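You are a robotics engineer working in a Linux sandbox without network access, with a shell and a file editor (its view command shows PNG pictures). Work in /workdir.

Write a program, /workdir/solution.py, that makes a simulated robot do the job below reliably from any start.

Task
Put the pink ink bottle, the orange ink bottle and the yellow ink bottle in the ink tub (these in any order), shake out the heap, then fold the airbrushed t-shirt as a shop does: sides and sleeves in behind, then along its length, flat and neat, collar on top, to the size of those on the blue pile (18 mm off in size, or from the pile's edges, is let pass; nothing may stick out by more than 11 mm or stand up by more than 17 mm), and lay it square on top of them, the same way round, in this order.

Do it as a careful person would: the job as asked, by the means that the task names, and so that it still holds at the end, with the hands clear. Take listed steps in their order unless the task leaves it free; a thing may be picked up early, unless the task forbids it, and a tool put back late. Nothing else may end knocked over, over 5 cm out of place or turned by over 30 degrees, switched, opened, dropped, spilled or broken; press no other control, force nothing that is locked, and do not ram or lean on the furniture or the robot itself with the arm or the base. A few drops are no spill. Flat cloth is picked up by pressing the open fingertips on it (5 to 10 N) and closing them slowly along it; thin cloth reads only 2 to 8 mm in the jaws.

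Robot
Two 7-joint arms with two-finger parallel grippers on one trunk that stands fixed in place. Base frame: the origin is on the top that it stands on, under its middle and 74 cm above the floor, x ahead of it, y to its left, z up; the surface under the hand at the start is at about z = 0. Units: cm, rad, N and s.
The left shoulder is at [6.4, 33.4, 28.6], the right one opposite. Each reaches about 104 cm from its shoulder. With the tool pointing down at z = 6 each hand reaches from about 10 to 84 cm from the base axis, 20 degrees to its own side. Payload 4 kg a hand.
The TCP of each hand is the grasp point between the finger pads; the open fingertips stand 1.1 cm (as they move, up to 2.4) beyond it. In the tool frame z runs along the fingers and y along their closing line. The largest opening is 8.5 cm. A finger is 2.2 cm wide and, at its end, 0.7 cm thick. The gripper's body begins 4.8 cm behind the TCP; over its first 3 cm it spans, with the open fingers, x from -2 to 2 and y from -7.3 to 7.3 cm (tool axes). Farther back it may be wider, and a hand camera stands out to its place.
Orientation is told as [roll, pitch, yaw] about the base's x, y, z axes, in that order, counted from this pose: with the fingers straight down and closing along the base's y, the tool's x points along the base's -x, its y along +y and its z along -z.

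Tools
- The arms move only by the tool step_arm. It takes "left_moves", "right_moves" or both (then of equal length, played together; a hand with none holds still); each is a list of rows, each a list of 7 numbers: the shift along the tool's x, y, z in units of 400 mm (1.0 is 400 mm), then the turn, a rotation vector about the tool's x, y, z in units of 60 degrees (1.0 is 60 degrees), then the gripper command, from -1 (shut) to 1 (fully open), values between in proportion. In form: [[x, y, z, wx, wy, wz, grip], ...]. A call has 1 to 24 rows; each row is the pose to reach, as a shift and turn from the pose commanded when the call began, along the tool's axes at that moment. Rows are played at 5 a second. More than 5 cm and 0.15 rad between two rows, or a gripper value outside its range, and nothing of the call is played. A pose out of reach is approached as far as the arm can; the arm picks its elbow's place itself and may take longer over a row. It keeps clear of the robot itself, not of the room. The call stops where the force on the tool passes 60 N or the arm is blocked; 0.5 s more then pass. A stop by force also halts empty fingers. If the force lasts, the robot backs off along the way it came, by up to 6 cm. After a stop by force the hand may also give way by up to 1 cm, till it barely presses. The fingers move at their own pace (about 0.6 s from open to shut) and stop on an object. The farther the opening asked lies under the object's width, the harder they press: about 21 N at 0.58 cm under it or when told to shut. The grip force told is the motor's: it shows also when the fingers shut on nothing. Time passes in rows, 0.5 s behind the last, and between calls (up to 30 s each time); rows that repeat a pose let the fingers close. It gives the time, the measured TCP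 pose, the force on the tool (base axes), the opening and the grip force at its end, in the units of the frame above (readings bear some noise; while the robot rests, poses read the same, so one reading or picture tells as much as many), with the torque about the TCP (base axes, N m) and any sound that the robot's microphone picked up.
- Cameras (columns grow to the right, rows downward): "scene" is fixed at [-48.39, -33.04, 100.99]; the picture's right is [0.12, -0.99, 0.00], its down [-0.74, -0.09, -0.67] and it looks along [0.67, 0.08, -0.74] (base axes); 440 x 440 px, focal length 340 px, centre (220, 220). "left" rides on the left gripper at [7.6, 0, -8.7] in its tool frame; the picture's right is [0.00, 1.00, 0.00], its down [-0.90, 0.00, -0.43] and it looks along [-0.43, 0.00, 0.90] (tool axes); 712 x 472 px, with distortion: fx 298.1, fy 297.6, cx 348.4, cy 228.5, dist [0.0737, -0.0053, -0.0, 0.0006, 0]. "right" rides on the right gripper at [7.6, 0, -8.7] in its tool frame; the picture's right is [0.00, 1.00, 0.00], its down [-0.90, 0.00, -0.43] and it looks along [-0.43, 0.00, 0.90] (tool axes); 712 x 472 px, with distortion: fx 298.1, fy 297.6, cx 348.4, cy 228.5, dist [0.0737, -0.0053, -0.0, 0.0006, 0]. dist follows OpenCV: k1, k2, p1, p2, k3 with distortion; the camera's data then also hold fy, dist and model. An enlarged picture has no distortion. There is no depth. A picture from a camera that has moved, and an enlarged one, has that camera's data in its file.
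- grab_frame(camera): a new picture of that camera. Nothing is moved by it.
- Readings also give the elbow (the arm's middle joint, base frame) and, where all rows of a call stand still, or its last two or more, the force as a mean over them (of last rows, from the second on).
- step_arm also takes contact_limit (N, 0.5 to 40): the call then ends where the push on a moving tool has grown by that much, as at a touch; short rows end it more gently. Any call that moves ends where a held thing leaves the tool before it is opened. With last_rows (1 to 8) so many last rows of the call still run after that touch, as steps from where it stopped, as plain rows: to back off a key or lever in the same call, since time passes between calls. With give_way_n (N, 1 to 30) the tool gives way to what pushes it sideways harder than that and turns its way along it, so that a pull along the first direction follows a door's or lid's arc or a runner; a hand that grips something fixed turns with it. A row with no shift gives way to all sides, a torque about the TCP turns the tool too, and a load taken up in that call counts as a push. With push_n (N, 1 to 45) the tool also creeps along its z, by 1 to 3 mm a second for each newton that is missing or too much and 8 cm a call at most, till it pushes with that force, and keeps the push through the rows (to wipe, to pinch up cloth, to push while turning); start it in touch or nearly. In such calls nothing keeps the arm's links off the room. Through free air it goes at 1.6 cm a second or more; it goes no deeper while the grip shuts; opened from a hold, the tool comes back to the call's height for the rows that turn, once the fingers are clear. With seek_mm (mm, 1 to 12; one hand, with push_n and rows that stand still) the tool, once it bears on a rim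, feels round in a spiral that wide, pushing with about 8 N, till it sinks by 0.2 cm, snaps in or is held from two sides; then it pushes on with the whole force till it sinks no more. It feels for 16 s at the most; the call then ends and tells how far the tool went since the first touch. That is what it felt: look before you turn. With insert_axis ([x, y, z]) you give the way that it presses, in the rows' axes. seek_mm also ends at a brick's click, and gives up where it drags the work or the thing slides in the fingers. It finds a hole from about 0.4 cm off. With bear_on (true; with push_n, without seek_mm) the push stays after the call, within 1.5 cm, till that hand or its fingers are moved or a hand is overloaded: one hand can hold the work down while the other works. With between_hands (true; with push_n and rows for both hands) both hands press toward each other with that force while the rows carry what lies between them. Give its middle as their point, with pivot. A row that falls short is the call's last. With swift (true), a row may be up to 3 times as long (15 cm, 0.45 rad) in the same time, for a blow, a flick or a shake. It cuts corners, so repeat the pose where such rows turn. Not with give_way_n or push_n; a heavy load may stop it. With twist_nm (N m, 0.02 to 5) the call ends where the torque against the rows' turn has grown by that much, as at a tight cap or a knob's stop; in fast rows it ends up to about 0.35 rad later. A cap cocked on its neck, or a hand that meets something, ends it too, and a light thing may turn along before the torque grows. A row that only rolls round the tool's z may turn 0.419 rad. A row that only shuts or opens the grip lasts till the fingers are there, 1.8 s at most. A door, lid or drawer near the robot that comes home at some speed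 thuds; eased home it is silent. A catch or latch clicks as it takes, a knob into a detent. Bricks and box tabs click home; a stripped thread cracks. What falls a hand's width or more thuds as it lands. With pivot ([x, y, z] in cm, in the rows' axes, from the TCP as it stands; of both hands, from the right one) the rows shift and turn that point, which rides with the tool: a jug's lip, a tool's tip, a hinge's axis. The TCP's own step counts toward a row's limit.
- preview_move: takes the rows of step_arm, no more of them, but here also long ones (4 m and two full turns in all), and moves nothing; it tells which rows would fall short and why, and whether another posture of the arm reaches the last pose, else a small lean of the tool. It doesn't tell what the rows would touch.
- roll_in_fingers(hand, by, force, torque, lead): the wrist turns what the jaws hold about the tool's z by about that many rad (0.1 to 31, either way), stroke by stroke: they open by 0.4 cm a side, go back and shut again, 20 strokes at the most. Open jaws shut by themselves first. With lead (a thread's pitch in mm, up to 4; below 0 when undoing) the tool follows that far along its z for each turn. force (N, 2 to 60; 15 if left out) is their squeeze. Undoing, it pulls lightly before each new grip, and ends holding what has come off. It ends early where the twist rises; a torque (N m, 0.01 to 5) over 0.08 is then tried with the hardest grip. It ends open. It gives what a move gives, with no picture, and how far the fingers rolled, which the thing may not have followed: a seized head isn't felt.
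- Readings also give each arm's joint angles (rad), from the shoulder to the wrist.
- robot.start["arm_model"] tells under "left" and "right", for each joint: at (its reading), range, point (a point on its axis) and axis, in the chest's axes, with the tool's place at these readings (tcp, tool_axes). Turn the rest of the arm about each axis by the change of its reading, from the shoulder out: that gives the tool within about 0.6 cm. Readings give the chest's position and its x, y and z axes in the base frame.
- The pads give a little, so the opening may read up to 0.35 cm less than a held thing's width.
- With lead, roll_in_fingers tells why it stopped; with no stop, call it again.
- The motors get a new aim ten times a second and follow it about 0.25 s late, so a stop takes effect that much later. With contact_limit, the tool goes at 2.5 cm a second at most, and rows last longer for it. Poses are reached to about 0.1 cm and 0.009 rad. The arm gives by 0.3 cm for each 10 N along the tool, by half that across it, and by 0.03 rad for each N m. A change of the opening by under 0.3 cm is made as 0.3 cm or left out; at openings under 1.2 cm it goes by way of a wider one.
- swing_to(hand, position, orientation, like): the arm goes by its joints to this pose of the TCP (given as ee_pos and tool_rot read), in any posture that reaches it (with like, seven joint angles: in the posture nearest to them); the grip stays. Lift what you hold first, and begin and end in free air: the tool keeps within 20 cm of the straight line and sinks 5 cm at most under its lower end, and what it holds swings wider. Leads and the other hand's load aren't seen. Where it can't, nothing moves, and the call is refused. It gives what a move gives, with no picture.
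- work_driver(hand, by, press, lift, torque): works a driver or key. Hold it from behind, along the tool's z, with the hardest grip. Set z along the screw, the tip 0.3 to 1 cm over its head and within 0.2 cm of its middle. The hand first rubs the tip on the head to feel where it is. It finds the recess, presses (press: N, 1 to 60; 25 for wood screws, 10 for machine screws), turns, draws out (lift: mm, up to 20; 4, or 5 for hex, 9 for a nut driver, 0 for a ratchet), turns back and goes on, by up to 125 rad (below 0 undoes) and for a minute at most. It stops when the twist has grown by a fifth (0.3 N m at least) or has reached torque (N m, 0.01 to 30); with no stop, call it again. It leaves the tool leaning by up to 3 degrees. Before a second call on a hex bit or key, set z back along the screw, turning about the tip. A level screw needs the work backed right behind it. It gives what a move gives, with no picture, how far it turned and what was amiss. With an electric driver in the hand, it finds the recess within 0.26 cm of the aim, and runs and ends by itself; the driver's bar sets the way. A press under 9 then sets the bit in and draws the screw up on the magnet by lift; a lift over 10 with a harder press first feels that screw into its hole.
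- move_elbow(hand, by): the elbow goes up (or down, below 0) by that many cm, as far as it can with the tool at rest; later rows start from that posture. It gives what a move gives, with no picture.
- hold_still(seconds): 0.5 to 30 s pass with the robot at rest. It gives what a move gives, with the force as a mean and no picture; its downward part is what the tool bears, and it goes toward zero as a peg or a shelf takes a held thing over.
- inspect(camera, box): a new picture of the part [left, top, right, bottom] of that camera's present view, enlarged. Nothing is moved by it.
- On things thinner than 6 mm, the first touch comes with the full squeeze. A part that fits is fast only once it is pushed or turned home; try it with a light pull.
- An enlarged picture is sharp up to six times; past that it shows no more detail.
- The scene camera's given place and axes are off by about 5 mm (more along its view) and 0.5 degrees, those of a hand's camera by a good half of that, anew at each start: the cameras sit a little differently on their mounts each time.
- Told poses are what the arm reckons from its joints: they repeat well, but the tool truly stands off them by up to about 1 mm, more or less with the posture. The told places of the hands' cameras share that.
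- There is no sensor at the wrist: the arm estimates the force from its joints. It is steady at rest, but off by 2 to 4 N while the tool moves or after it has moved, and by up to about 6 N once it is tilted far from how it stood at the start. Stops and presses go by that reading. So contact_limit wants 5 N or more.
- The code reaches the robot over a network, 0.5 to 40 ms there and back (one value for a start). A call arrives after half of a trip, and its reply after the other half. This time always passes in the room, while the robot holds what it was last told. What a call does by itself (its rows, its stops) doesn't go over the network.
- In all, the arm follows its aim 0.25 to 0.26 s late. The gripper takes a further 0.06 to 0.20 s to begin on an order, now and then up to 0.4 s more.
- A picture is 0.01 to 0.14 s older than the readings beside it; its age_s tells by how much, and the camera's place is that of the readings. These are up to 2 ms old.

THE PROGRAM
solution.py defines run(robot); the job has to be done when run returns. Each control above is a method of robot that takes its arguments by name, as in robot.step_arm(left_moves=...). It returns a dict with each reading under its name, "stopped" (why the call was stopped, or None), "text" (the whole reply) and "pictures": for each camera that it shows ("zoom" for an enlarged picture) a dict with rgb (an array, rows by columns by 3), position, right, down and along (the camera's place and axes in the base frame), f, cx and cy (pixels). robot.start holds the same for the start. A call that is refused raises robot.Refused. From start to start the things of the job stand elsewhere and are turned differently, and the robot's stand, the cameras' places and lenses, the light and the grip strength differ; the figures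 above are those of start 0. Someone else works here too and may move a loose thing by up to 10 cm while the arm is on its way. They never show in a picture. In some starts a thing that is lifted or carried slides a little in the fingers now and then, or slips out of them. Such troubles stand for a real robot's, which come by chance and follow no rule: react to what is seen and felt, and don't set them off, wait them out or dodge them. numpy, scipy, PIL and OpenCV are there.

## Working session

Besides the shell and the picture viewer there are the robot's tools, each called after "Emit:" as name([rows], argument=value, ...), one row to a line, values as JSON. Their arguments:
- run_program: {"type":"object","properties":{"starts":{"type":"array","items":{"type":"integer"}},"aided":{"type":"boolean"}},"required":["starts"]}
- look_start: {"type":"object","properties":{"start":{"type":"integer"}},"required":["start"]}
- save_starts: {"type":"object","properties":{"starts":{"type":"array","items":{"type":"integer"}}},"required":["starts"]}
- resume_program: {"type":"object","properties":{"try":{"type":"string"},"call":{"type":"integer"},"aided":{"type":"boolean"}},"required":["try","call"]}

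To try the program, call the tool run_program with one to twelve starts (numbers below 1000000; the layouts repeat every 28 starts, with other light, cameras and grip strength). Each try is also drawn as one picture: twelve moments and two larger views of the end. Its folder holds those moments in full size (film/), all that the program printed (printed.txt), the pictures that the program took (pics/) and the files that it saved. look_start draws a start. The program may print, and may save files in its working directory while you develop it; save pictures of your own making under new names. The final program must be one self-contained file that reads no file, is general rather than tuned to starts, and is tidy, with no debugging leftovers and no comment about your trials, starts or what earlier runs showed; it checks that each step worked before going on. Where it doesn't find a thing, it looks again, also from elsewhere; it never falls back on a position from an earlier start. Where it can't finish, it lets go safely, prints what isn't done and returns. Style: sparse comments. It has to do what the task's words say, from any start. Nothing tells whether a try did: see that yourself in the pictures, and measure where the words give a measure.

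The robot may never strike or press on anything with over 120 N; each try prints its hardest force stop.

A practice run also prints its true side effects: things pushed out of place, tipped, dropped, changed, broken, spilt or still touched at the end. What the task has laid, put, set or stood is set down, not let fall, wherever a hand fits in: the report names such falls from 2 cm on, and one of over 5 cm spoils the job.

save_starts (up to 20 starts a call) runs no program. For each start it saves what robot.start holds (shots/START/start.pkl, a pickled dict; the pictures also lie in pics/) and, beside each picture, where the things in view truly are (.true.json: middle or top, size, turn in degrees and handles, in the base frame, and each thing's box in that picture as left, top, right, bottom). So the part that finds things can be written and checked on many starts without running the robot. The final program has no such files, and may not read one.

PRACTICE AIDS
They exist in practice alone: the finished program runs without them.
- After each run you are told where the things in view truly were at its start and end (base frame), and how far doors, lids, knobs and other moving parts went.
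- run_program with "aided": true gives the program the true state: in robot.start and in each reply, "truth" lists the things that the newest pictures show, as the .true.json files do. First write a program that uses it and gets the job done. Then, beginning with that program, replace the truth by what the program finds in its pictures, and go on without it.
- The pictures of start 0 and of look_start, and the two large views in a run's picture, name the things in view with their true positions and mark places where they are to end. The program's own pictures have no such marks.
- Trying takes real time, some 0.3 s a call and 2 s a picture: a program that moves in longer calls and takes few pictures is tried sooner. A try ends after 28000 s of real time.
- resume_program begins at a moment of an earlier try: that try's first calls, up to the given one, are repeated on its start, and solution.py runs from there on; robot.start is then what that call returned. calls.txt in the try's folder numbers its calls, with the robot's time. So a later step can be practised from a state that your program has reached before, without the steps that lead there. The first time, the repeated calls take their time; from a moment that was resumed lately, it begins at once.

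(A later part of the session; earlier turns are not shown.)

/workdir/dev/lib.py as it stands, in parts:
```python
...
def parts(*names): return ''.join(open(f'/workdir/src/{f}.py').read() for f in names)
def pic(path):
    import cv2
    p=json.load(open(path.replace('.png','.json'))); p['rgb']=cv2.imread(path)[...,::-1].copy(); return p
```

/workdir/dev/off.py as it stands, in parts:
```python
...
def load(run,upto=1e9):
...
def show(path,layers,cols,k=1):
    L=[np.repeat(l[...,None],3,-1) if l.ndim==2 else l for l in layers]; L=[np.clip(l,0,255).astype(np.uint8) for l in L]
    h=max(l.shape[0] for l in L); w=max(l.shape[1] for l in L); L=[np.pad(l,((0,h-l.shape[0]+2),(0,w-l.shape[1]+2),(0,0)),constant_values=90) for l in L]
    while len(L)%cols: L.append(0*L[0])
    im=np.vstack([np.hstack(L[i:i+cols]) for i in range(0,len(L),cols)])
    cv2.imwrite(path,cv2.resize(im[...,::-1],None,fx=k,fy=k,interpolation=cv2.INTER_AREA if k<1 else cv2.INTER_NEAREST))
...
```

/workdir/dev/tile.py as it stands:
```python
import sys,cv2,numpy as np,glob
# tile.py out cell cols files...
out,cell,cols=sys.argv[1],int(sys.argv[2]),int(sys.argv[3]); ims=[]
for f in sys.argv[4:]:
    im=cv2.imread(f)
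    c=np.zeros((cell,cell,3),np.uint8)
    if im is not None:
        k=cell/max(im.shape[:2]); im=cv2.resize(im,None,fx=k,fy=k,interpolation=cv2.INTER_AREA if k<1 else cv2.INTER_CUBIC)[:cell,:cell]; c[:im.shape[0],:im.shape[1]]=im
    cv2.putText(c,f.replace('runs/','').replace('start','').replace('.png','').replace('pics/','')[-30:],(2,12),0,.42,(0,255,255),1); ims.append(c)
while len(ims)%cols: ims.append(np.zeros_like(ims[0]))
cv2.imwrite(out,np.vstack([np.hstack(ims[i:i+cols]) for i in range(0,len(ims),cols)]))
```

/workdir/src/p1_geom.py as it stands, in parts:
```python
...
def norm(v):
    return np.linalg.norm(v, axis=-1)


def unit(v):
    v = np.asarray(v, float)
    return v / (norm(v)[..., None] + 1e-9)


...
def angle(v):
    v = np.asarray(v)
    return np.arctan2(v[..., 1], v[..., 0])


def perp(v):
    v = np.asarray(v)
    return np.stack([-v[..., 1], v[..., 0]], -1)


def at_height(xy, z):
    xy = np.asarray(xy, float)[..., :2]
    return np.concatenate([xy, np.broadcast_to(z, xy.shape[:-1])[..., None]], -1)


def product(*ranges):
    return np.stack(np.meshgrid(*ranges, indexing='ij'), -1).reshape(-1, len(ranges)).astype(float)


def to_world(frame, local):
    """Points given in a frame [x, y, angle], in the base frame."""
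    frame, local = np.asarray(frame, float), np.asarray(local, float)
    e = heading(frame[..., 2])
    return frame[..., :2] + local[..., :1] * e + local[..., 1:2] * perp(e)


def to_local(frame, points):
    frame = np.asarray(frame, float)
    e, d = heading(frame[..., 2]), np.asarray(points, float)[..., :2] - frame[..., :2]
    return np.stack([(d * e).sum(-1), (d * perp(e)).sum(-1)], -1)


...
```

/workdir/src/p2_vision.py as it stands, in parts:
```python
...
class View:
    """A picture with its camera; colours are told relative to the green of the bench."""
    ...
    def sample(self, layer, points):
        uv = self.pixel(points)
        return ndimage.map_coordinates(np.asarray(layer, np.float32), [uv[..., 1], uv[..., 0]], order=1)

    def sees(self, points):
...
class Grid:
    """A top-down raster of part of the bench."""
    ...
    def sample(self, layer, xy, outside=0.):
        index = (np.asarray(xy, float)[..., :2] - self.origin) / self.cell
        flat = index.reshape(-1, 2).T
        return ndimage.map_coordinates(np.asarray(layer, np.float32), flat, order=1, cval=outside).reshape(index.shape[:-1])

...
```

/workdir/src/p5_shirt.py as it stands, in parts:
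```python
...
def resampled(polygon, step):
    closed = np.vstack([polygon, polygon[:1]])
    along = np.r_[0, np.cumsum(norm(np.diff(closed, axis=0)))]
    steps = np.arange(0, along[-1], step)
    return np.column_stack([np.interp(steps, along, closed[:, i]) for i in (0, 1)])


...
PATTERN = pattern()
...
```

```bash
cd /workdir; for s in 4 13; do echo == $s; sed -n '/THINGS/,/BOTTLES DONE/p' runs/007_start$s/log.txt | cut -c1-170 | grep -B7 -A12 STOP; done; echo; sed -n '/THINGS/,/BOTTLES DONE/p' runs/007_start17/log.txt | cut -c1-200 | head -40
```

```text
== 4
## THINGS {'mast': [-2.0, 0.0], 'left': [6.0, 33.0], 'right': [6.0, -33.0], 'rag 3': [56.9, -16.1], 'pile': [21.9, -80.4], 'heap': [55.0, -77.8], 'tub': [17.7, -5.0], 'pi
[14 t=31.0 R=61] step 10  |l [26.3, -18.01, 20.13] F[-0.9, 0.1, -1.4] w8.53 
[15 t=31.0 R=62] grab  {'camera': 'left'} 
[16 t=32.9 R=64] step 6  |l [26.29, -18.55, 7.07] F[-3.5, -0.5, -1.4] w6.01 
[17 t=35.4 R=67] step 4  |l [26.3, -18.52, 7.06] F[-3.5, 0.1, 0.5] w3.56 
[18 t=36.5 R=68] step 3  |l [26.29, -18.43, 20.35] F[-3.4, -1.1, -3.2] w3.56 
[19 t=37.9 R=70] step 4  |l [21.0, -2.57, 20.4] F[-1.0, 0.1, -0.8] w0.0 STOP stopped in row 4 (left hand): the held thing left the tool; the commanded pose is now the mea
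[20 t=40.2 R=72] step 5  |l [21.0, -2.58, 20.37] F[-1.1, -0.1, -1.2] w8.53 
[21 t=44.4 R=80] step 5  |l [29.3, -3.18, 26.1] F[-1.7, -1.1, -1.3] w8.53 
[22 t=44.4 R=81] grab  {'camera': 'left'} 
[23 t=46.7 R=83] step 7  |l [11.76, -0.44, 50.01] F[-0.5, 0.3, -1.6] w8.53 
[24 t=46.7 R=84] grab  {'camera': 'left'} 
[25 t=49.9 R=88] step 7  |l [33.98, 13.79, 37.88] F[-1.5, -0.7, -1.3] w8.53 
[26 t=55.6 R=93] step 22  |r [9.84, -18.99, 20.09] F[1.9, 1.0, -0.5] w8.53 
[27 t=55.6 R=95] grab  {'camera': 'right'} 
[28 t=58.8 R=98] swin  {'hand': 'right'} |r [9.84, -19.06, 20.04] F[1.7, 1.5, -0.5] w8.53 
[29 t=60.6 R=99] step 6  |r [10.24, -19.43, 6.99] F[-0.3, 1.6, -2.2] w6.01 
[30 t=62.1 R=101] step 4  |r [10.23, -19.42, 7.0] F[-0.7, 2.1, -1.5] w3.47 
[31 t=63.2 R=103] step 3  |r [10.23, -19.5, 20.44] F[-0.7, 0.7, -3.2] w3.47 
[32 t=64.9 R=105] step 4  |l [45.61, 16.2, 25.96] F[-1.2, -0.5, -3.2] w8.53 
[33 t=66.8 R=108] step 3  |r [18.9, -9.02, 20.52] F[0.3, 1.0, -2.7] w3.44 
[34 t=66.8 R=109] grab  {'camera': 'right'} 
[35 t=68.3 R=111] step 3  |r [18.43, -8.94, 9.99] F[-0.4, 1.8, -0.9] w3.44 
[36 t=70.4 R=114] step 11 {'contact_limit': 6} |r [18.46, -8.93, 7.78] F[-1.0, 1.0, -1.5] w3.44 STOP stopped in row 8 (right hand): the force on the tool changed by as mu
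[37 t=74.1 R=118] step 9  |r [18.54, -8.83, 20.72] F[1.2, 1.4, -2.2] w8.53 
[38 t=74.1 R=119] grab  {'camera': 'right'} 
[39 t=75.7 R=121] step 4  |r [17.26, -24.34, 20.0] F[-0.1, 0.7, -2.0] w8.53 
[40 t=75.7 R=122] grab  {'camera': 'right'} 
[41 t=77.6 R=124] step 6  |r [16.95, -24.07, 6.99] F[0.7, 0.5, -0.4] w6.01 
[42 t=79.3 R=126] step 4  |r [17.0, -24.06, 7.04] F[0.6, 1.4, 0.1] w3.53 
[43 t=80.5 R=128] step 3  |r [16.94, -24.01, 20.4] F[-0.7, 1.9, -3.2] w3.53 
[44 t=82.2 R=130] step 5  |r [20.52, -2.33, 20.36] F[1.8, 1.2, -1.6] w3.53 
[45 t=82.2 R=132] grab  {'camera': 'right'} 
[46 t=83.6 R=134] step 3  |r [20.45, -2.4, 9.77] F[-0.3, 0.6, -1.1] w3.53 
[47 t=85.7 R=137] step 11 {'contact_limit': 6} |r [20.46, -2.42, 7.45] F[-0.4, 0.7, 1.4] w3.53 STOP stopped in row 8 (right hand): the force on the tool changed by as muc
[48 t=88.8 R=140] step 9  |r [20.49, -2.42, 20.37] F[-0.3, 0.1, -0.1] w8.53 
[49 t=88.8 R=141] grab  {'camera': 'right'} 
## BOTTLES DONE R=141 49
== 13
[21 t=54.3 R=89] step 6  |l [41.21, 22.19, 6.91] F[-0.2, -0.9, -1.0] w5.98 
[22 t=56.0 R=91] step 4  |l [41.2, 22.19, 6.97] F[-0.6, -1.0, 0.2] w3.53 
[23 t=57.1 R=92] step 3  |l [41.18, 22.27, 20.36] F[-0.5, 0.0, -1.2] w3.53 
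[24 t=63.7 R=104] step 20  |r [48.5, 10.83, 71.94] F[-0.6, 2.2, -1.9] w8.5 
[25 t=65.3 R=106] step 5  |l [32.22, 3.36, 20.36] F[1.5, -0.7, -1.9] w3.53 
[26 t=65.3 R=107] grab  {'camera': 'left'} 
[27 t=66.5 R=109] step 3  |l [32.09, 3.16, 9.89] F[0.2, 0.7, -1.6] w3.53 
[28 t=68.7 R=112] step 11 {'contact_limit': 6} |l [32.05, 3.21, 7.4] F[-0.3, -0.4, -0.7] w3.53 STOP stopped in row 8 (left hand): the force on the tool changed by as much
[29 t=71.8 R=115] step 9  |l [32.1, 3.19, 20.38] F[-0.5, 0.2, -0.1] w8.47 
[30 t=71.8 R=116] grab  {'camera': 'left'} 
[31 t=73.8 R=118] step 5  |l [31.56, 24.1, 20.02] F[0.1, -0.9, -0.7] w8.47 
[32 t=73.8 R=120] grab  {'camera': 'left'} 
[33 t=75.6 R=121] step 6  |l [31.93, 24.12, 6.95] F[-0.2, 0.7, -0.9] w5.98 
[34 t=77.3 R=123] step 4  |l [31.93, 24.11, 6.97] F[0.0, 0.8, -0.7] w3.46 
[35 t=78.4 R=125] step 3  |l [31.88, 24.08, 20.46] F[-0.7, 0.9, -2.5] w3.46 
[36 t=80.8 R=128] step 5  |l [27.55, 7.14, 20.43] F[-0.3, 0.0, -2.6] w3.46 
[37 t=80.8 R=129] grab  {'camera': 'left'} 
[38 t=82.9 R=132] step 3  |l [27.54, 7.15, 9.87] F[-1.3, -0.5, -0.4] w3.46 
[39 t=85.0 R=136] step 11 {'contact_limit': 6} |l [27.56, 7.21, 7.39] F[0.2, 0.6, 0.1] w3.46 STOP stopped in row 8 (left hand): the force on the tool changed by as much a
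[40 t=88.5 R=140] step 9  |l [27.51, 7.22, 20.39] F[0.0, -1.1, -0.9] w8.5 
[41 t=88.5 R=141] grab  {'camera': 'left'} 
[42 t=92.9 R=147] step 8  |l [39.97, 33.03, 38.06] F[-0.9, 0.4, -0.8] w8.5 
[43 t=96.8 R=151] step 13  |r [21.72, 20.67, 19.91] F[-1.2, 0.1, 1.6] w8.5 
[44 t=96.8 R=153] grab  {'camera': 'right'} 
[45 t=98.5 R=155] swin  {'hand': 'right'} |r [21.69, 20.66, 19.99] F[0.4, 1.2, -0.1] w8.5 
[46 t=100.2 R=156] step 6  |r [22.16, 20.67, 7.0] F[0.2, 2.0, 1.5] w5.98 
[47 t=101.9 R=158] step 4  |r [22.11, 20.68, 7.02] F[-0.5, 1.0, -0.6] w3.53 
[48 t=103.1 R=160] step 3  |r [22.1, 20.71, 20.46] F[0.9, 0.7, 0.5] w2.42 STOP stopped in row 3 (right hand): the held thing left the tool; the commanded pose is now the 
[49 t=104.0 R=161] step 1  |r [22.07, 20.71, 17.93] F[0.6, 2.1, -0.1] w0.0 
[50 t=108.9 R=166] step 22 {'contact_limit': 7} |r [22.11, 20.73, 7.04] F[-1.5, -0.4, 1.0] w0.0 
[51 t=111.6 R=170] step 7  |r [22.14, 20.72, 18.97] F[-0.1, 1.6, -0.9] w8.47 
[52 t=113.7 R=172] step 7  |r [24.77, 15.46, 26.0] F[0.2, 1.3, -0.5] w8.47 
[53 t=113.7 R=173] grab  {'camera': 'right'} 
[54 t=116.4 R=177] step 5  |r [36.06, -2.16, 26.07] F[-0.5, 2.1, -1.0] w8.47 
[55 t=118.9 R=179] swin  {'hand': 'right'} |r [36.08, -2.14, 26.06] F[-0.9, 2.3, 0.6] w8.47 
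[56 t=122.4 R=183] step 14  |l [39.32, 26.13, 50.06] F[-1.3, 1.4, -1.2] w8.5 
[57 t=122.4 R=185] grab  {'camera': 'left'} 
## BOTTLES FAILED no hand can move the bottles
## BOTTLES DONE R=185 57

## THINGS {'mast': [-2.0, 0.0], 'left': [6.0, 33.0], 'right': [6.0, -33.0], 'rag 3': [51.0, -21.9], 'pile': [9.9, -86.4], 'heap': [49.6, -81.9], 'tub': [15.1, -10.5], 'pink': [0.7, -25.0], 'orange': [
[14 t=38.2 R=65] step 22  |l [23.38, -23.32, 20.02] F[-0.3, -0.1, 0.0] w8.52 
[15 t=38.2 R=67] grab  {'camera': 'left'} 
[16 t=40.7 R=69] swin  {'hand': 'left'} |l [23.37, -23.34, 20.04] F[-1.5, -0.2, 0.8] w8.52 
[17 t=42.4 R=71] step 6  |l [23.13, -23.98, 6.97] F[-1.0, -0.4, 0.6] w6.04 
[18 t=44.1 R=73] step 4  |l [23.1, -23.93, 6.99] F[0.0, -0.1, 0.6] w3.56 
[19 t=45.3 R=75] step 3  |l [23.08, -23.88, 20.32] F[-0.2, 0.4, -0.4] w3.56 
[20 t=47.0 R=79] step 4  |l [12.65, -9.76, 20.33] F[-0.1, -0.8, -0.1] w3.56 
[21 t=47.0 R=80] grab  {'camera': 'left'} 
[22 t=48.4 R=83] step 3  |l [12.51, -9.61, 9.86] F[-0.9, -1.1, -0.5] w3.56 
[23 t=50.5 R=86] step 11 {'contact_limit': 6} |l [12.54, -9.59, 7.39] F[-0.1, 0.0, 0.5] w3.56 STOP stopped in row 8 (left hand): the force on the tool changed by as much as was asked; the commanded po
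[24 t=53.5 R=89] step 9  |l [12.49, -9.55, 20.38] F[-0.2, -0.7, 0.3] w8.52 
[25 t=53.5 R=91] grab  {'camera': 'left'} 
[26 t=57.5 R=99] step 4  |l [18.34, 1.27, 26.0] F[0.8, -0.2, 1.1] w8.52 
[27 t=62.1 R=104] step 20  |r [14.15, -29.55, 20.02] F[-1.2, 1.1, -1.9] w8.52 
[28 t=62.1 R=108] grab  {'camera': 'right'} 
[29 t=63.9 R=110] step 6  |r [14.77, -29.5, 7.01] F[-1.1, 0.5, -1.0] w6.04 
[30 t=65.9 R=112] step 4  |r [14.74, -29.51, 7.01] F[-1.0, 1.0, 0.0] w3.48 
[31 t=67.0 R=114] step 3  |r [14.73, -29.5, 20.45] F[-0.1, 0.9, -2.9] w3.48 
[32 t=69.4 R=117] step 8  |l [39.29, 26.25, 26.02] F[-0.4, -0.9, 0.8] w8.52 
[33 t=72.7 R=121] swin  {'hand': 'left'} |l [39.32, 26.21, 25.98] F[0.3, -0.3, 0.2] w8.52 
[34 t=74.5 R=124] step 6  |r [18.28, -7.78, 20.47] F[-1.0, 1.1, -0.5] w3.48 
[35 t=74.5 R=126] grab  {'camera': 'right'} 
[36 t=79.4 R=133] step 8  |r [45.49, -16.17, 38.13] F[-0.6, 1.0, -0.3] w8.52 
[37 t=82.8 R=136] step 10  |l [11.71, -0.37, 37.93] F[-0.7, 0.6, 1.6] w8.52 
[38 t=82.8 R=137] grab  {'camera': 'left'} 
[39 t=82.8 R=138] grab  {'camera': 'scene'} 
[40 t=86.9 R=142] step 10  |l [53.74, 12.69, 38.09] F[0.3, -1.1, -0.4] w8.52 
[41 t=89.8 R=145] step 8  |r [18.69, -8.04, 20.36] F[-1.1, 0.4, -0.8] w0.0 
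[42 t=89.8 R=146] grab  {'camera': 'right'} 
[43 t=93.8 R=151] step 9  |r [37.32, -19.73, 49.96] F[0.8, 0.1, 0.0] w8.52 
[44 t=97.1 R=154] step 10  |l [11.87, -0.56, 37.94] F[0.3, -0.3, 1.4] w8.52 
[45 t=97.1 R=155] grab  {'camera': 'left'} 
[46 t=97.1 R=156] grab  {'camera': 'scene'} 
[47 t=100.7 R=161] step 10  |l [53.97, 12.69, 38.05] F[-0.2, -1.1, 1.7] w8.52 
[48 t=103.8 R=164] step 9  |r [18.57, -8.04, 20.49] F[0.2, 0.4, -0.4] w0.0 
[49 t=103.8 R=166] grab  {'camera': 'right'} 
[50 t=107.8 R=171] step 9  |r [37.27, -19.77, 50.02] F[-1.1, 1.5, -1.5] w8.52 
[51 t=110.3 R=173] step 10  |l [11.73, -0.53, 37.87] F[0.4, 0.2, 0.5] w8.52 
[52 t=110.3 R=175] grab  {'camera': 'left'} 
```

```bash
cd /workdir; ls runs/007_start1/pics | tail -5; f=$(ls runs/007_start1/pics/*right.png | tail -2); python dev/tile.py /tmp/a.png 640 3 $f runs/007_start1/x10_hang.png runs/007_start20/x08_hang.png runs/007_start20/x06_hang.png runs/007_start4/x02_hang.png; grep 'LOOK 11' runs/007_start1/log.txt; grep -h STOP runs/005*/log.txt | grep -c left.the; grep -l 'left the' runs/005*/log.txt; for s in 0 24; do sed -n '/THINGS/,/BOTTLES DONE/p' runs/007_start$s/log.txt | cut -c1-130 | grep -A1 'contact_limit\|STOP' | grep -v '^--' | cut -c1-150; done
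```

```text
178_right.png
179_scene.json
179_scene.png
181_right.json
181_right.png
## LOOK 11 call 150 area 1712 score 109 print 139 frame [32.1  60.92 -1.54] {'own_corners': [[48.2, 60.1, 0.9], [15.4, 59.5, 0.6], [21.9, 20.9, 0.1], [58.4, 23.2, 0.9]], 'neck': [32.0, 13.0, 0.2], 'lies_open': 0.91, 'top_z': 1.9, 'size': None}
2
runs/005_start1/log.txt
runs/005_start4/log.txt
[26 t=55.3 R=94] step 11 {'contact_limit': 6} |l [17.97, 4.32, 7.31] F[-1.2, 0.2, 2.2] w3.48 STOP stopped in row 8 (left hand): th
[27 t=58.4 R=97] step 9  |l [17.92, 4.36, 20.27] F[-0.8, 0.3, -0.5] w8.53 
[42 t=85.1 R=135] step 11 {'contact_limit': 6} |r [19.49, -2.54, 7.37] F[0.4, 1.5, 0.3] w3.52 STOP stopped in row 8 (right hand): 
[43 t=88.0 R=138] step 9  |r [19.46, -2.59, 20.34] F[-0.5, 1.8, 0.3] w8.53 
[65 t=135.2 R=217] step 11 {'contact_limit': 6} |r [18.22, 4.2, 10.81] F[1.6, 2.1, 3.1] w3.4 STOP stopped in row 3 (right hand): t
[66 t=138.3 R=221] step 9  |r [18.16, 4.05, 23.73] F[0.1, 1.9, 1.1] w8.53 
[26 t=61.2 R=94] step 11 {'contact_limit': 6} |l [17.31, -16.31, 7.44] F[-0.5, 1.8, 0.8] w3.53 STOP stopped in row 9 (left hand): 
[27 t=64.3 R=97] step 9  |l [17.32, -16.23, 20.44] F[0.5, 1.6, 0.0] w8.5 
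[37 t=78.9 R=120] step 11 {'contact_limit': 6} |l [11.12, -16.15, 7.36] F[-0.4, 2.6, 1.7] w3.56 STOP stopped in row 9 (left hand):
[38 t=82.1 R=123] step 9  |l [11.16, -16.19, 20.32] F[0.1, 1.5, 0.8] w8.53 
[59 t=118.1 R=173] step 4  |r [17.29, -18.39, 12.77] F[0.7, -0.3, 3.8] w3.53 STOP stopped in row 4 (right hand): the force on the 
[60 t=119.1 R=175] step 18 {'contact_limit': 6} |r [17.31, -18.34, 12.77] F[0.1, -0.5, 4.0] w3.53 STOP stopped in row 2 (right han
[61 t=122.4 R=178] step 9  |r [17.19, -18.36, 25.8] F[-0.1, -0.3, -1.2] w8.53 
```

View /tmp/a.png

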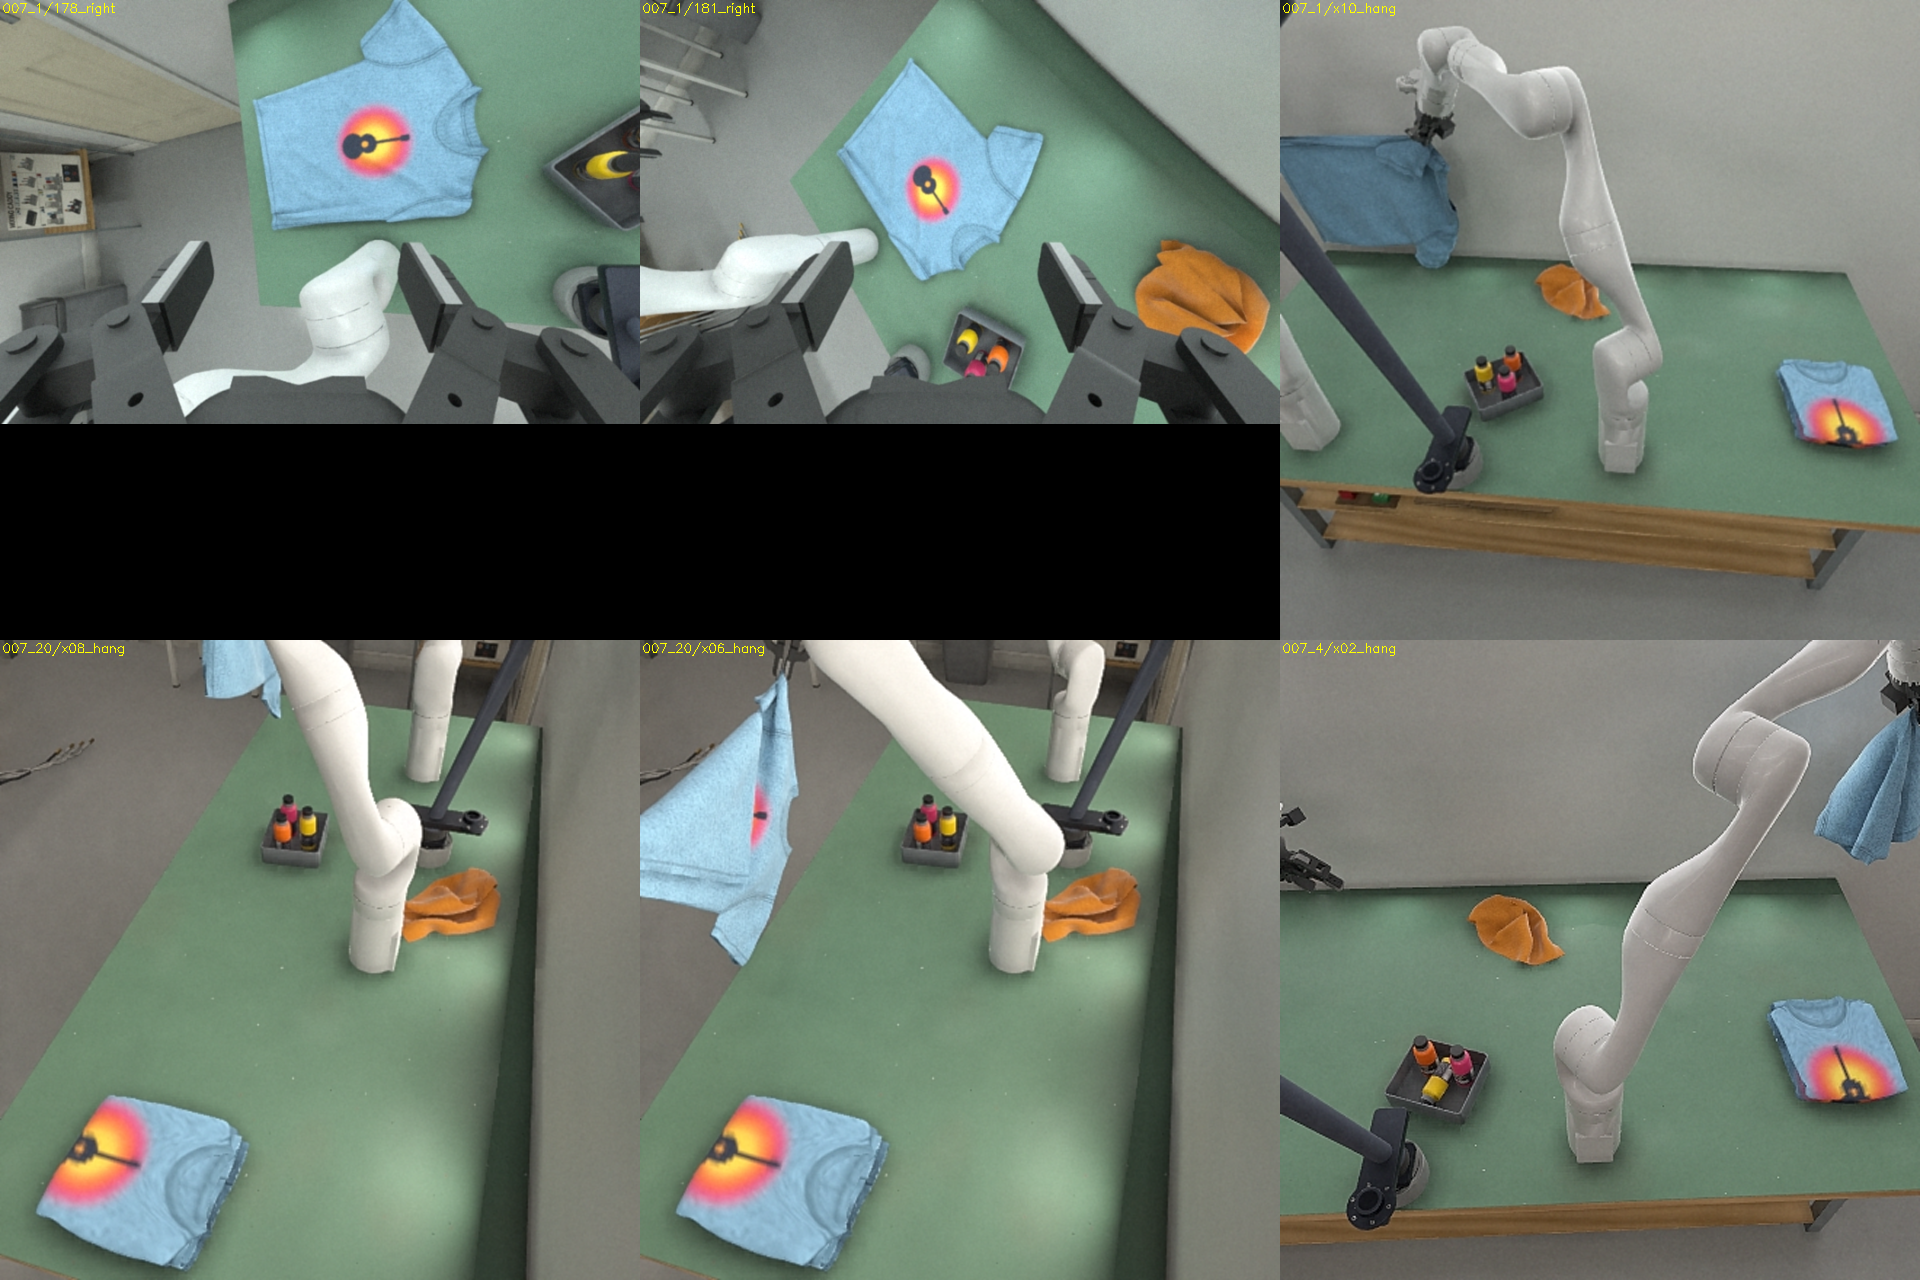

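```bash
cd /workdir; cat dev/lib.py; cat > dev/t_cal.py <<'EOF'
import sys; sys.path.insert(0,'dev')
from lib import *
exec(parts('p1_geom','p2_vision','p3_rig','p4_things','p5_shirt')); exec(open('dev/off.py').read())
L=[]
for run,x,fs in (('007_start1','x11',['178_right','181_right']),):
    d=pickle.load(open(f'runs/{run}/{x}.pkl','rb')); c=np.array(d['truth']['own_corners'])[:,:2]; o=c[:2].mean(0); e=perp(unit(c[0]-c[1])); e*=np.sign(e@(d['truth']['neck'][:2]-o)); fr=np.array([*o,angle(e)])
    print(to_local(fr,c),to_local(fr,d['truth']['neck']), to_local(fr,d['printed']).min(0),to_local(fr,d['printed']).max(0))
    for f in fs:
        v=View(pic(f'runs/{run}/pics/{f}.png')); g=Grid([[-4,-30],[54,30]],0,.07); P=at_height(to_world(fr,g.xy),.3)
        im=np.stack([v.sample(v.rgb[...,k],P) for k in range(3)],-1).astype(np.uint8).copy()
        for p in PATTERN.outline: cv2.circle(im,tuple(((p-g.origin)/g.cell).astype(int)[::-1].tolist()),2,(255,0,0),-1)
        for a in range(0,55,5):
            for b in range(-30,31,5): cv2.circle(im,tuple(((np.array([a,b])-g.origin)/g.cell).astype(int)[::-1].tolist()),2,(255,255,0) if a%10==0 and b%10==0 else (0,0,0),-1)
        L.append(im[::-1,::-1])
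show('/tmp/a.png',L,2)
EOF
python dev/t_cal.py
```

```text
import pickle,time,json,sys,glob,re,os,ast
def parts(*names): return ''.join(open(f'/workdir/src/{f}.py').read() for f in names)
def pic(path):
    import cv2
    p=json.load(open(path.replace('.png','.json'))); p['rgb']=cv2.imread(path)[...,::-1].copy(); return p
[[-4.27435864e-15  1.64027437e+01]
 [-2.77555756e-15 -1.64027437e+01]
 [ 3.87124260e+01 -1.06098104e+01]
 [ 3.70803819e+01  2.59261504e+01]] [46.79582973 -0.65598782] [20.78592845 -7.45520453] [34.67141033  7.30269237]
```

View /tmp/a.png

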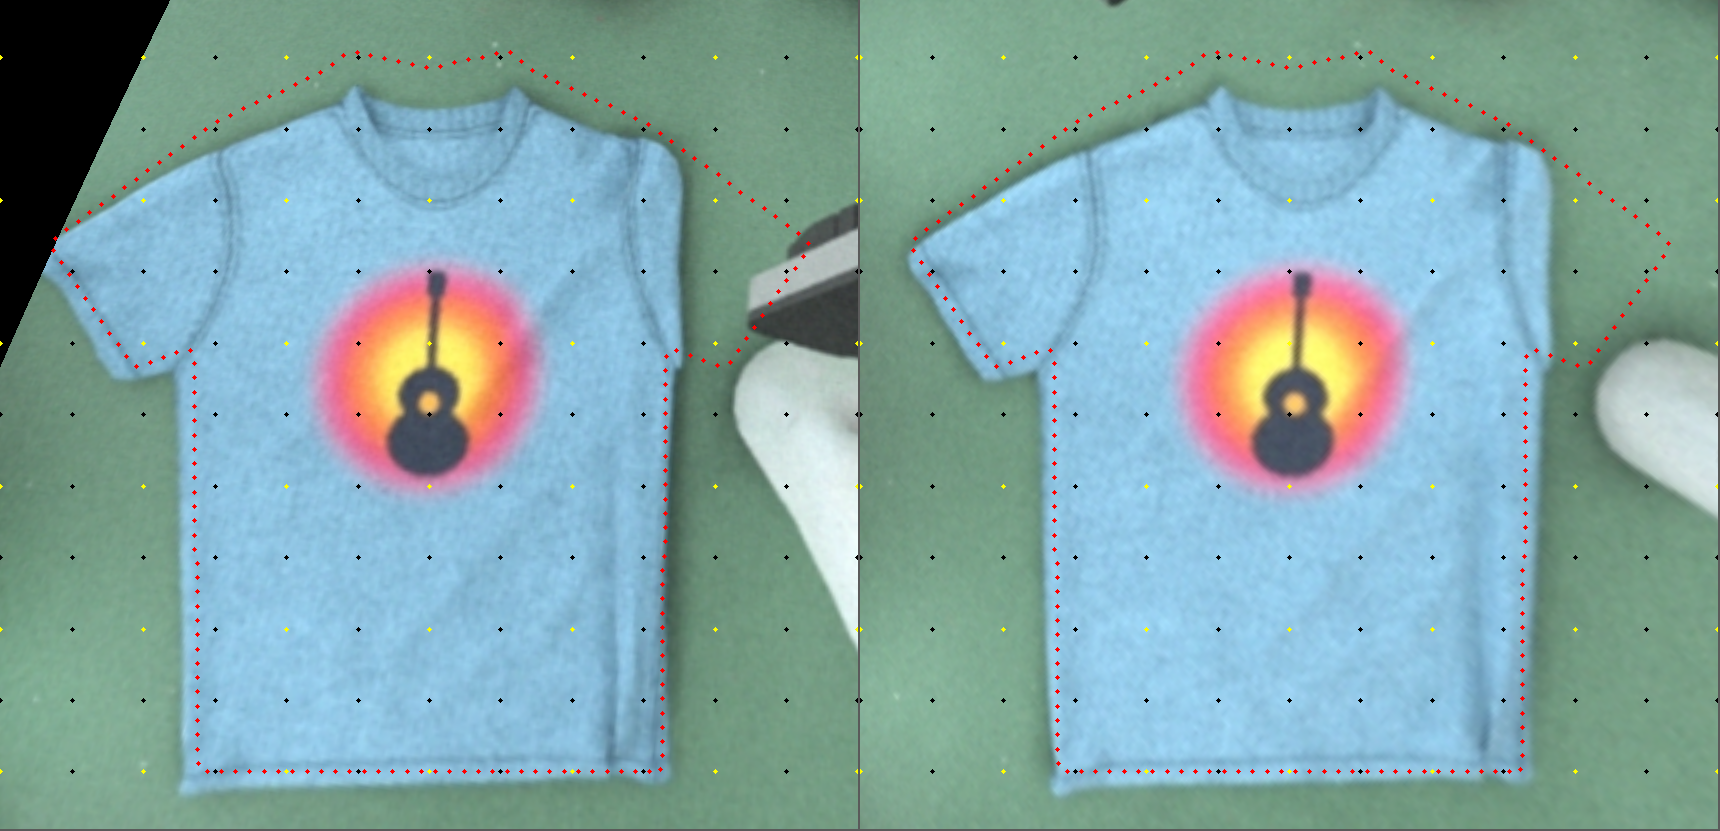

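```bash
cd /workdir; cat > dev/t_cal2.py <<'EOF'
import sys; sys.path.insert(0,'dev')
from lib import *
exec(parts('p1_geom','p2_vision','p3_rig','p4_things','p5_shirt')); exec(open('dev/off.py').read())
L=[]
for s,c,yaw in ((8,(17.4,-69.9),-87),(5,(22.5,-71),-93),(3,(33,81.1),83)):
    best=[]
    for f in glob.glob(f'runs/007_start{s}/pics/*[tl].png'):
        if 'scene' in f: continue
        v=View(pic(f),'left'); fr=np.array([*c,np.radians(yaw)+np.pi/2]); P=at_height(to_world(fr,14*product([-1,0,1],[-1,0,1])),4.)
        if v.sees(P).all(): d=P[4]-v.position; best.append((norm(d)**3/d[2]**2,f,v))
    for _,f,v in sorted(best,key=lambda b:b[0])[:2]:
        g=Grid([[-16,-16],[16,16]],0,.055); P=at_height(to_world(fr,g.xy),3.6)
        im=np.stack([v.sample(v.rgb[...,k],P) for k in range(3)],-1).astype(np.uint8).copy()
        for p in resampled(np.array([[1,1],[1,-1],[-1,-1],[-1,1]])*[12.2,10.75],1): cv2.circle(im,tuple(((p-g.origin)/g.cell).astype(int)[::-1].tolist()),2,(255,0,0),-1)
        cv2.circle(im,tuple(((to_local(fr,v.position)-g.origin)/g.cell).astype(int)[::-1].tolist()),5,(0,0,0),-1)
        im=im[::-1,::-1].copy(); cv2.putText(im,f'{f[5:]} {to_local(fr,v.position).round()} {v.position[2]:.0f}',(2,12),0,.42,(255,255,0),1); L.append(im)
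show('/tmp/a.png',L,3)
EOF
python dev/t_cal2.py; python - <<'EOF'
import json
for c in ('scene','left','right'):
  for x in json.load(open(f'/workdir/shots/5/pics/000_{c}.true.json'))['things']:
    if 'folded' in x['name']: print(x)
EOF
```

```text
{'name': 'folded t-shirt', 'centre': [22.5, -71.0, 3.1], 'size': [21.5, 24.4, 2.1], 'yaw': -93.0, 'tilt': 0, 'foot_top_z': [2.1, 4.1], 'box': [331, 269, 401, 341]}
{'name': 'folded t-shirt', 'centre': [23.4, -71.0, 1.0], 'size': [21.5, 24.4, 2.1], 'yaw': -96.0, 'tilt': 0, 'foot_top_z': [-0.2, 2.2], 'box': [326, 270, 391, 343]}
{'name': 'folded t-shirt', 'centre': [22.5, -71.0, 3.1], 'size': [21.5, 24.4, 2.1], 'yaw': -93.0, 'tilt': 0, 'foot_top_z': [2.1, 4.1]}
{'name': 'folded t-shirt', 'centre': [23.4, -71.0, 1.0], 'size': [21.5, 24.4, 2.1], 'yaw': -96.0, 'tilt': 0, 'foot_top_z': [-0.2, 2.2]}
{'name': 'folded t-shirt', 'centre': [22.5, -71.0, 3.1], 'size': [21.5, 24.4, 2.1], 'yaw': -93.0, 'tilt': 0, 'foot_top_z': [2.1, 4.1], 'box': [63, -28, 276, 131]}
{'name': 'folded t-shirt', 'centre': [23.4, -71.0, 1.0], 'size': [21.5, 24.4, 2.1], 'yaw': -96.0, 'tilt': 0, 'foot_top_z': [-0.2, 2.2], 'box': [160, -22, 282, 135]}
```

View /tmp/a.png

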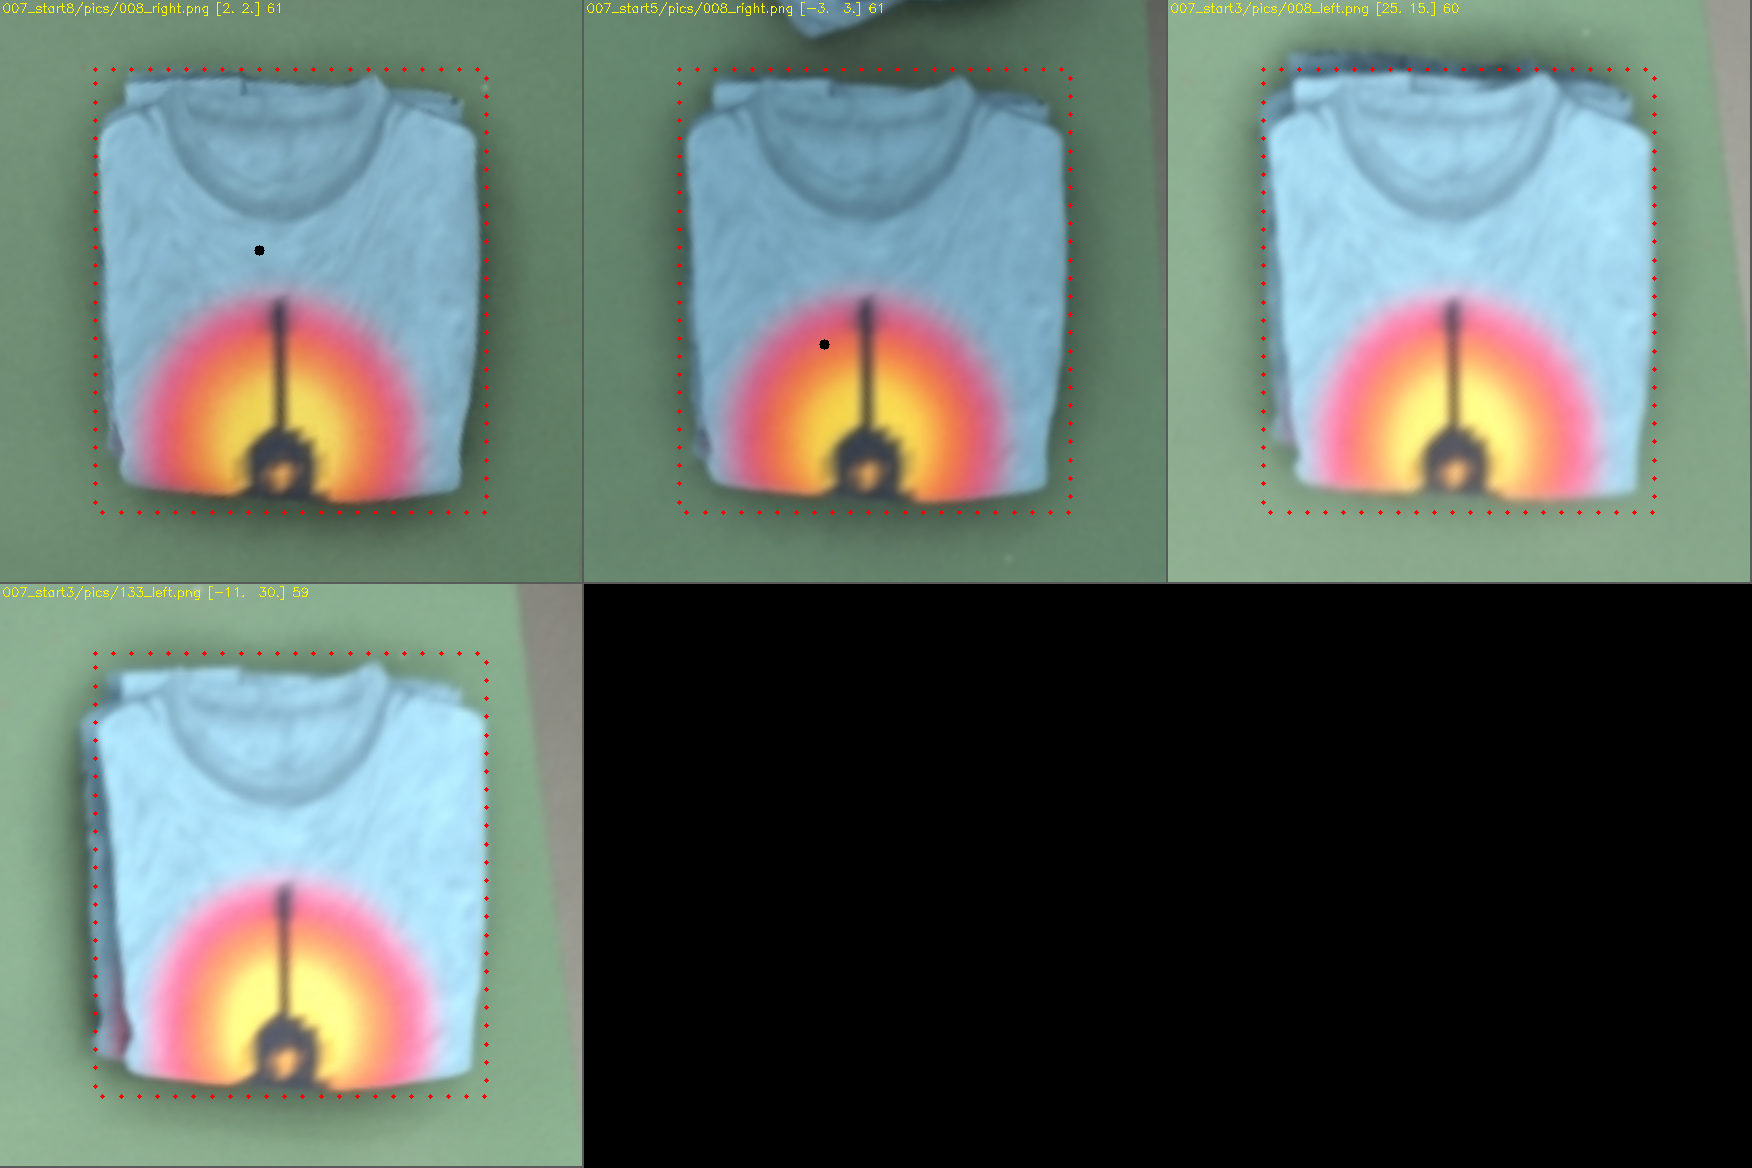

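```bash
cd /workdir; cut -c1-150 runs/007_start2/log.txt | head -34; ls runs/007_start2/pics/*.png | wc -l; python dev/tile.py /tmp/a.png 380 5 $(ls runs/007_start2/pics/*.png | head -15); grep -B6 'trouble the arms' runs/007_start0/log.txt | cut -c1-400;  grep -B6 'trouble the right' runs/007_start24/log.txt | cut -c1-400; grep -B5 -A12 'trouble stopped' runs/007_start14/log.txt | cut -c1-200
```

```text
## V {'opening': 4.0, 'fold_opening': 4.0, 'hold': 'tip', 'sweep': 1.5, 'direct': True, 'half': 'one', 'press': 0.25}
[1 t=4.8 R=6] step 19  |l [37.97, 54.32, 36.78] F[1.3, -0.4, 0.0] w8.53 |r [36.92, 7.05, 34.59] F[-0.5, 0.8, -0.5] w8.53 
[2 t=4.8 R=8] grab  {'camera': 'left'} 
[3 t=4.8 R=10] grab  {'camera': 'right'} 
[4 t=9.0 R=19] step 9  |r [29.19, 3.09, 72.04] F[0.9, 1.7, -0.7] w8.53 
[5 t=9.0 R=21] grab  {'camera': 'right'} 
[6 t=13.0 R=28] step 10  |r [45.49, -16.21, 37.93] F[2.2, 1.4, -2.1] w8.53 
[7 t=18.4 R=33] step 24  |l [8.44, -9.2, 70.55] F[0.7, 0.7, -1.6] w8.53 
[8 t=19.3 R=35] step 2  |l [4.71, -10.0, 71.99] F[-0.3, 1.5, -0.6] w8.53 
[9 t=19.3 R=37] grab  {'camera': 'left'} 
[10 t=24.7 R=46] step 14  |l [41.49, 8.6, 26.06] F[0.2, 1.2, -2.8] w8.53 
[11 t=27.5 R=50] step 10  |r [11.69, 0.53, 49.94] F[-0.9, 0.4, -1.2] w8.53 
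[12 t=27.5 R=51] grab  {'camera': 'right'} 
[13 t=31.2 R=56] step 8  |r [-7.76, 26.44, 50.04] F[-0.4, 1.4, 0.0] w8.53 
[14 t=31.2 R=58] grab  {'camera': 'right'} 
[15 t=34.3 R=64] step 7  |r [5.07, 1.0, 49.99] F[-1.0, 1.7, 2.3] w8.53 
[16 t=37.8 R=68] step 11  |l [37.36, 46.25, 49.87] F[1.6, 1.2, 4.8] w8.53 
[17 t=37.8 R=69] grab  {'camera': 'left'} 
[18 t=45.8 R=82] step 5  |l [39.93, 33.07, 49.99] F[1.4, 1.4, 0.3] w8.53 
[19 t=45.8 R=83] grab  {'camera': 'left'} 
[20 t=52.6 R=90] step 24  |r [43.13, -62.88, 37.47] F[0.4, 0.0, -1.3] w8.53 
[21 t=57.7 R=95] step 21  |r [-29.86, -82.24, 26.07] F[1.4, 0.7, 1.1] w8.53 
[22 t=60.5 R=98] swin  {'hand': 'right'} |r [-29.83, -82.29, 26.07] F[-0.1, 1.5, -0.4] w8.53 
[23 t=65.8 R=103] step 23  |l [-5.92, -17.57, 49.97] F[0.7, 2.2, -2.4] w8.53 
[24 t=65.8 R=104] grab  {'camera': 'left'} 
[25 t=68.5 R=107] step 5  |l [4.92, -0.82, 50.05] F[0.4, 0.5, -2.9] w8.53 
[26 t=71.8 R=110] swin  {'hand': 'left'} |l [4.91, -0.86, 50.0] F[2.8, 1.1, -2.0] w8.53 
[27 t=74.3 R=113] step 9  |r [-19.07, -55.9, 50.03] F[-0.5, 1.6, -0.8] w8.53 
[28 t=74.3 R=114] grab  {'camera': 'right'} 
[29 t=78.3 R=119] step 9  |l [37.35, 19.56, 49.99] F[0.2, -1.3, 1.5] w8.53 
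[30 t=78.3 R=120] grab  {'camera': 'left'} 
[31 t=81.6 R=124] step 5  |l [31.05, 40.54, 50.02] F[0.7, 0.9, 1.6] w8.53 
[32 t=86.7 R=128] swin  {'hand': 'left'} |l [30.91, 40.59, 50.03] F[0.2, 0.5, -0.2] w8.53 
[33 t=88.2 R=131] step 5  |l [24.3, 61.67, 49.89] F[0.9, 1.3, 0.4] w8.53 
20
[125 t=296.4 R=1052] step 13  |l [48.18, 24.38, 25.96] F[-1.3, 1.3, -0.4] w8.53 
[126 t=299.8 R=1057] swin  {'hand': 'left'} |l [48.21, 24.38, 25.97] F[-2.3, 1.0, -1.3] w8.53 
[127 t=303.9 R=1061] step 14  |r [19.13, -18.51, 11.55] F[0.8, 0.9, 2.5] w4.05 
[128 t=308.8 R=1067] step 13  |r [45.57, -49.87, 49.92] F[0.3, 1.1, 0.5] w8.53 
[129 t=313.0 R=1072] step 13  |l [47.59, -27.99, 11.57] F[-1.1, 0.0, -0.6] w4.05 
[130 t=316.2 R=1076] swin  {'hand': 'left'} |l [47.71, -27.96, 11.51] F[-0.7, 1.1, -0.9] w4.05 
## R=1076 trouble the arms are in each other's way
## LOOK 9 call 139 area 1476 score 81 print 0 frame [11.49 20.03 -0.34] {'own_corners': [[15.5, 10.6, 2.9], [28.7, 30.2, 2.9], [55.2, 28.8, 5.0], [38.1, -17.9, 1.2]], 'neck': [57.2, 3.0, 0.2], 'lies_open': 0.78, 'top_z': 5.4, 'size': None}
## R=1447 did chord
## R=1447 unplanned plan_side that side does not show
## R=1447 unplanned plan_side that side does not show
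## R=1450 lay plan_chord 7.711933197260512 [52.14 -6.38  5.5 ] 49.0 46.0 55.0 {'right': array([16.29,  8.26,  2.22, -0.06, -0.  ,  0.  ,  4.  ]), 'left': array([50.44, 28.82,  2.28,  1.09,  0.03,  0.07,  4.  ])}
[140 t=323.7 R=1461] step 10  |r [22.41, 5.11, 23.33] F[2.3, -0.8, 1.4] w5.36 
## R=1462 trouble the right arm did not get there
[78 t=178.8 R=539] step 4 {'push_n': 7} |l [40.8, 49.39, 2.64] F[-1.3, 0.2, 1.5] w4.05 |r [25.03, 10.69, 2.73] F[0.2, -2.8, 5.0] w4.05 
[79 t=187.9 R=638] step 11  |l [40.76, 49.33, 2.55] F[-1.8, 1.0, 5.0] w0.24 |r [24.96, 10.88, 2.87] F[-2.8, 0.2, 8.7] w0.65 
[80 t=188.6 R=647] step 1  |l [40.75, 49.34, 3.91] F[-1.1, 0.1, 0.6] w0.19 |r [25.05, 10.66, 3.89] F[0.6, -0.3, -2.2] w0.57 
[81 t=193.1 R=685] step 19  |l [72.52, 36.01, 44.67] F[-2.0, -0.2, -0.7] w0.19 |r [61.47, -4.21, 44.79] F[1.3, 1.6, -1.0] w0.57 
[82 t=196.3 R=717] step 14 {'contact_limit': 5.0} |l [74.14, 42.16, 44.64] F[-0.1, -0.1, -0.1] w0.19 |r [59.83, -10.2, 44.85] F[1.8, -2.0, -0.1] w0.0 STOP stopped in row 14 (right hand): the held thin
## R=717 trouble stopped in row 14 (right hand): the held thing left the tool; the commanded pose is now the measured one
[83 t=198.7 R=733] step 5  |r [59.83, -10.18, 44.81] F[1.7, -1.8, -0.3] w8.53 
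[84 t=202.1 R=764] step 7  |l [74.08, 42.19, 14.45] F[-1.2, -0.2, -0.3] w0.19 
[85 t=205.7 R=828] step 22 {'contact_limit': 7} |l [74.23, 42.2, 8.46] F[-1.9, 0.3, 3.7] w0.19 STOP stopped in row 15 (left hand): the force on the tool changed by as much as was asked; the commanded 
[86 t=208.2 R=870] step 6  |l [74.16, 42.12, 15.39] F[-1.4, 0.3, -1.2] w8.53 
[87 t=211.3 R=880] step 9  |l [56.37, 67.46, 25.94] F[-0.9, -0.4, -1.0] w8.53 
[88 t=214.2 R=883] step 8  |r [39.03, 18.32, 49.95] F[1.1, 0.0, -1.2] w8.53 
[89 t=214.2 R=885] grab  {'camera': 'right'} 
[90 t=214.2 R=886] grab  {'camera': 'scene'} 
## LOOK 4 call 90 area 83 score 23 print 0 frame [110.4   19.02  -3.69] {'own_corners': [[77.5, 23.1, 4.0], [68.3, 15.6, 0.2], [74.6, 40.6, 4.2], [80.6, 41.6, 7.1]], 'neck': [79.2, 45.3, 6.8], 'lies_o
[91 t=218.2 R=892] step 6  |r [21.57, 6.98, 61.95] F[-0.7, 1.2, 0.4] w8.53 
[92 t=220.8 R=895] step 10  |l [65.86, 25.02, 11.16] F[0.0, 0.5, 0.4] w4.0 
[93 t=224.0 R=899] step 8  |r [45.69, -16.12, 72.04] F[1.5, -0.2, 0.6] w8.53 
```

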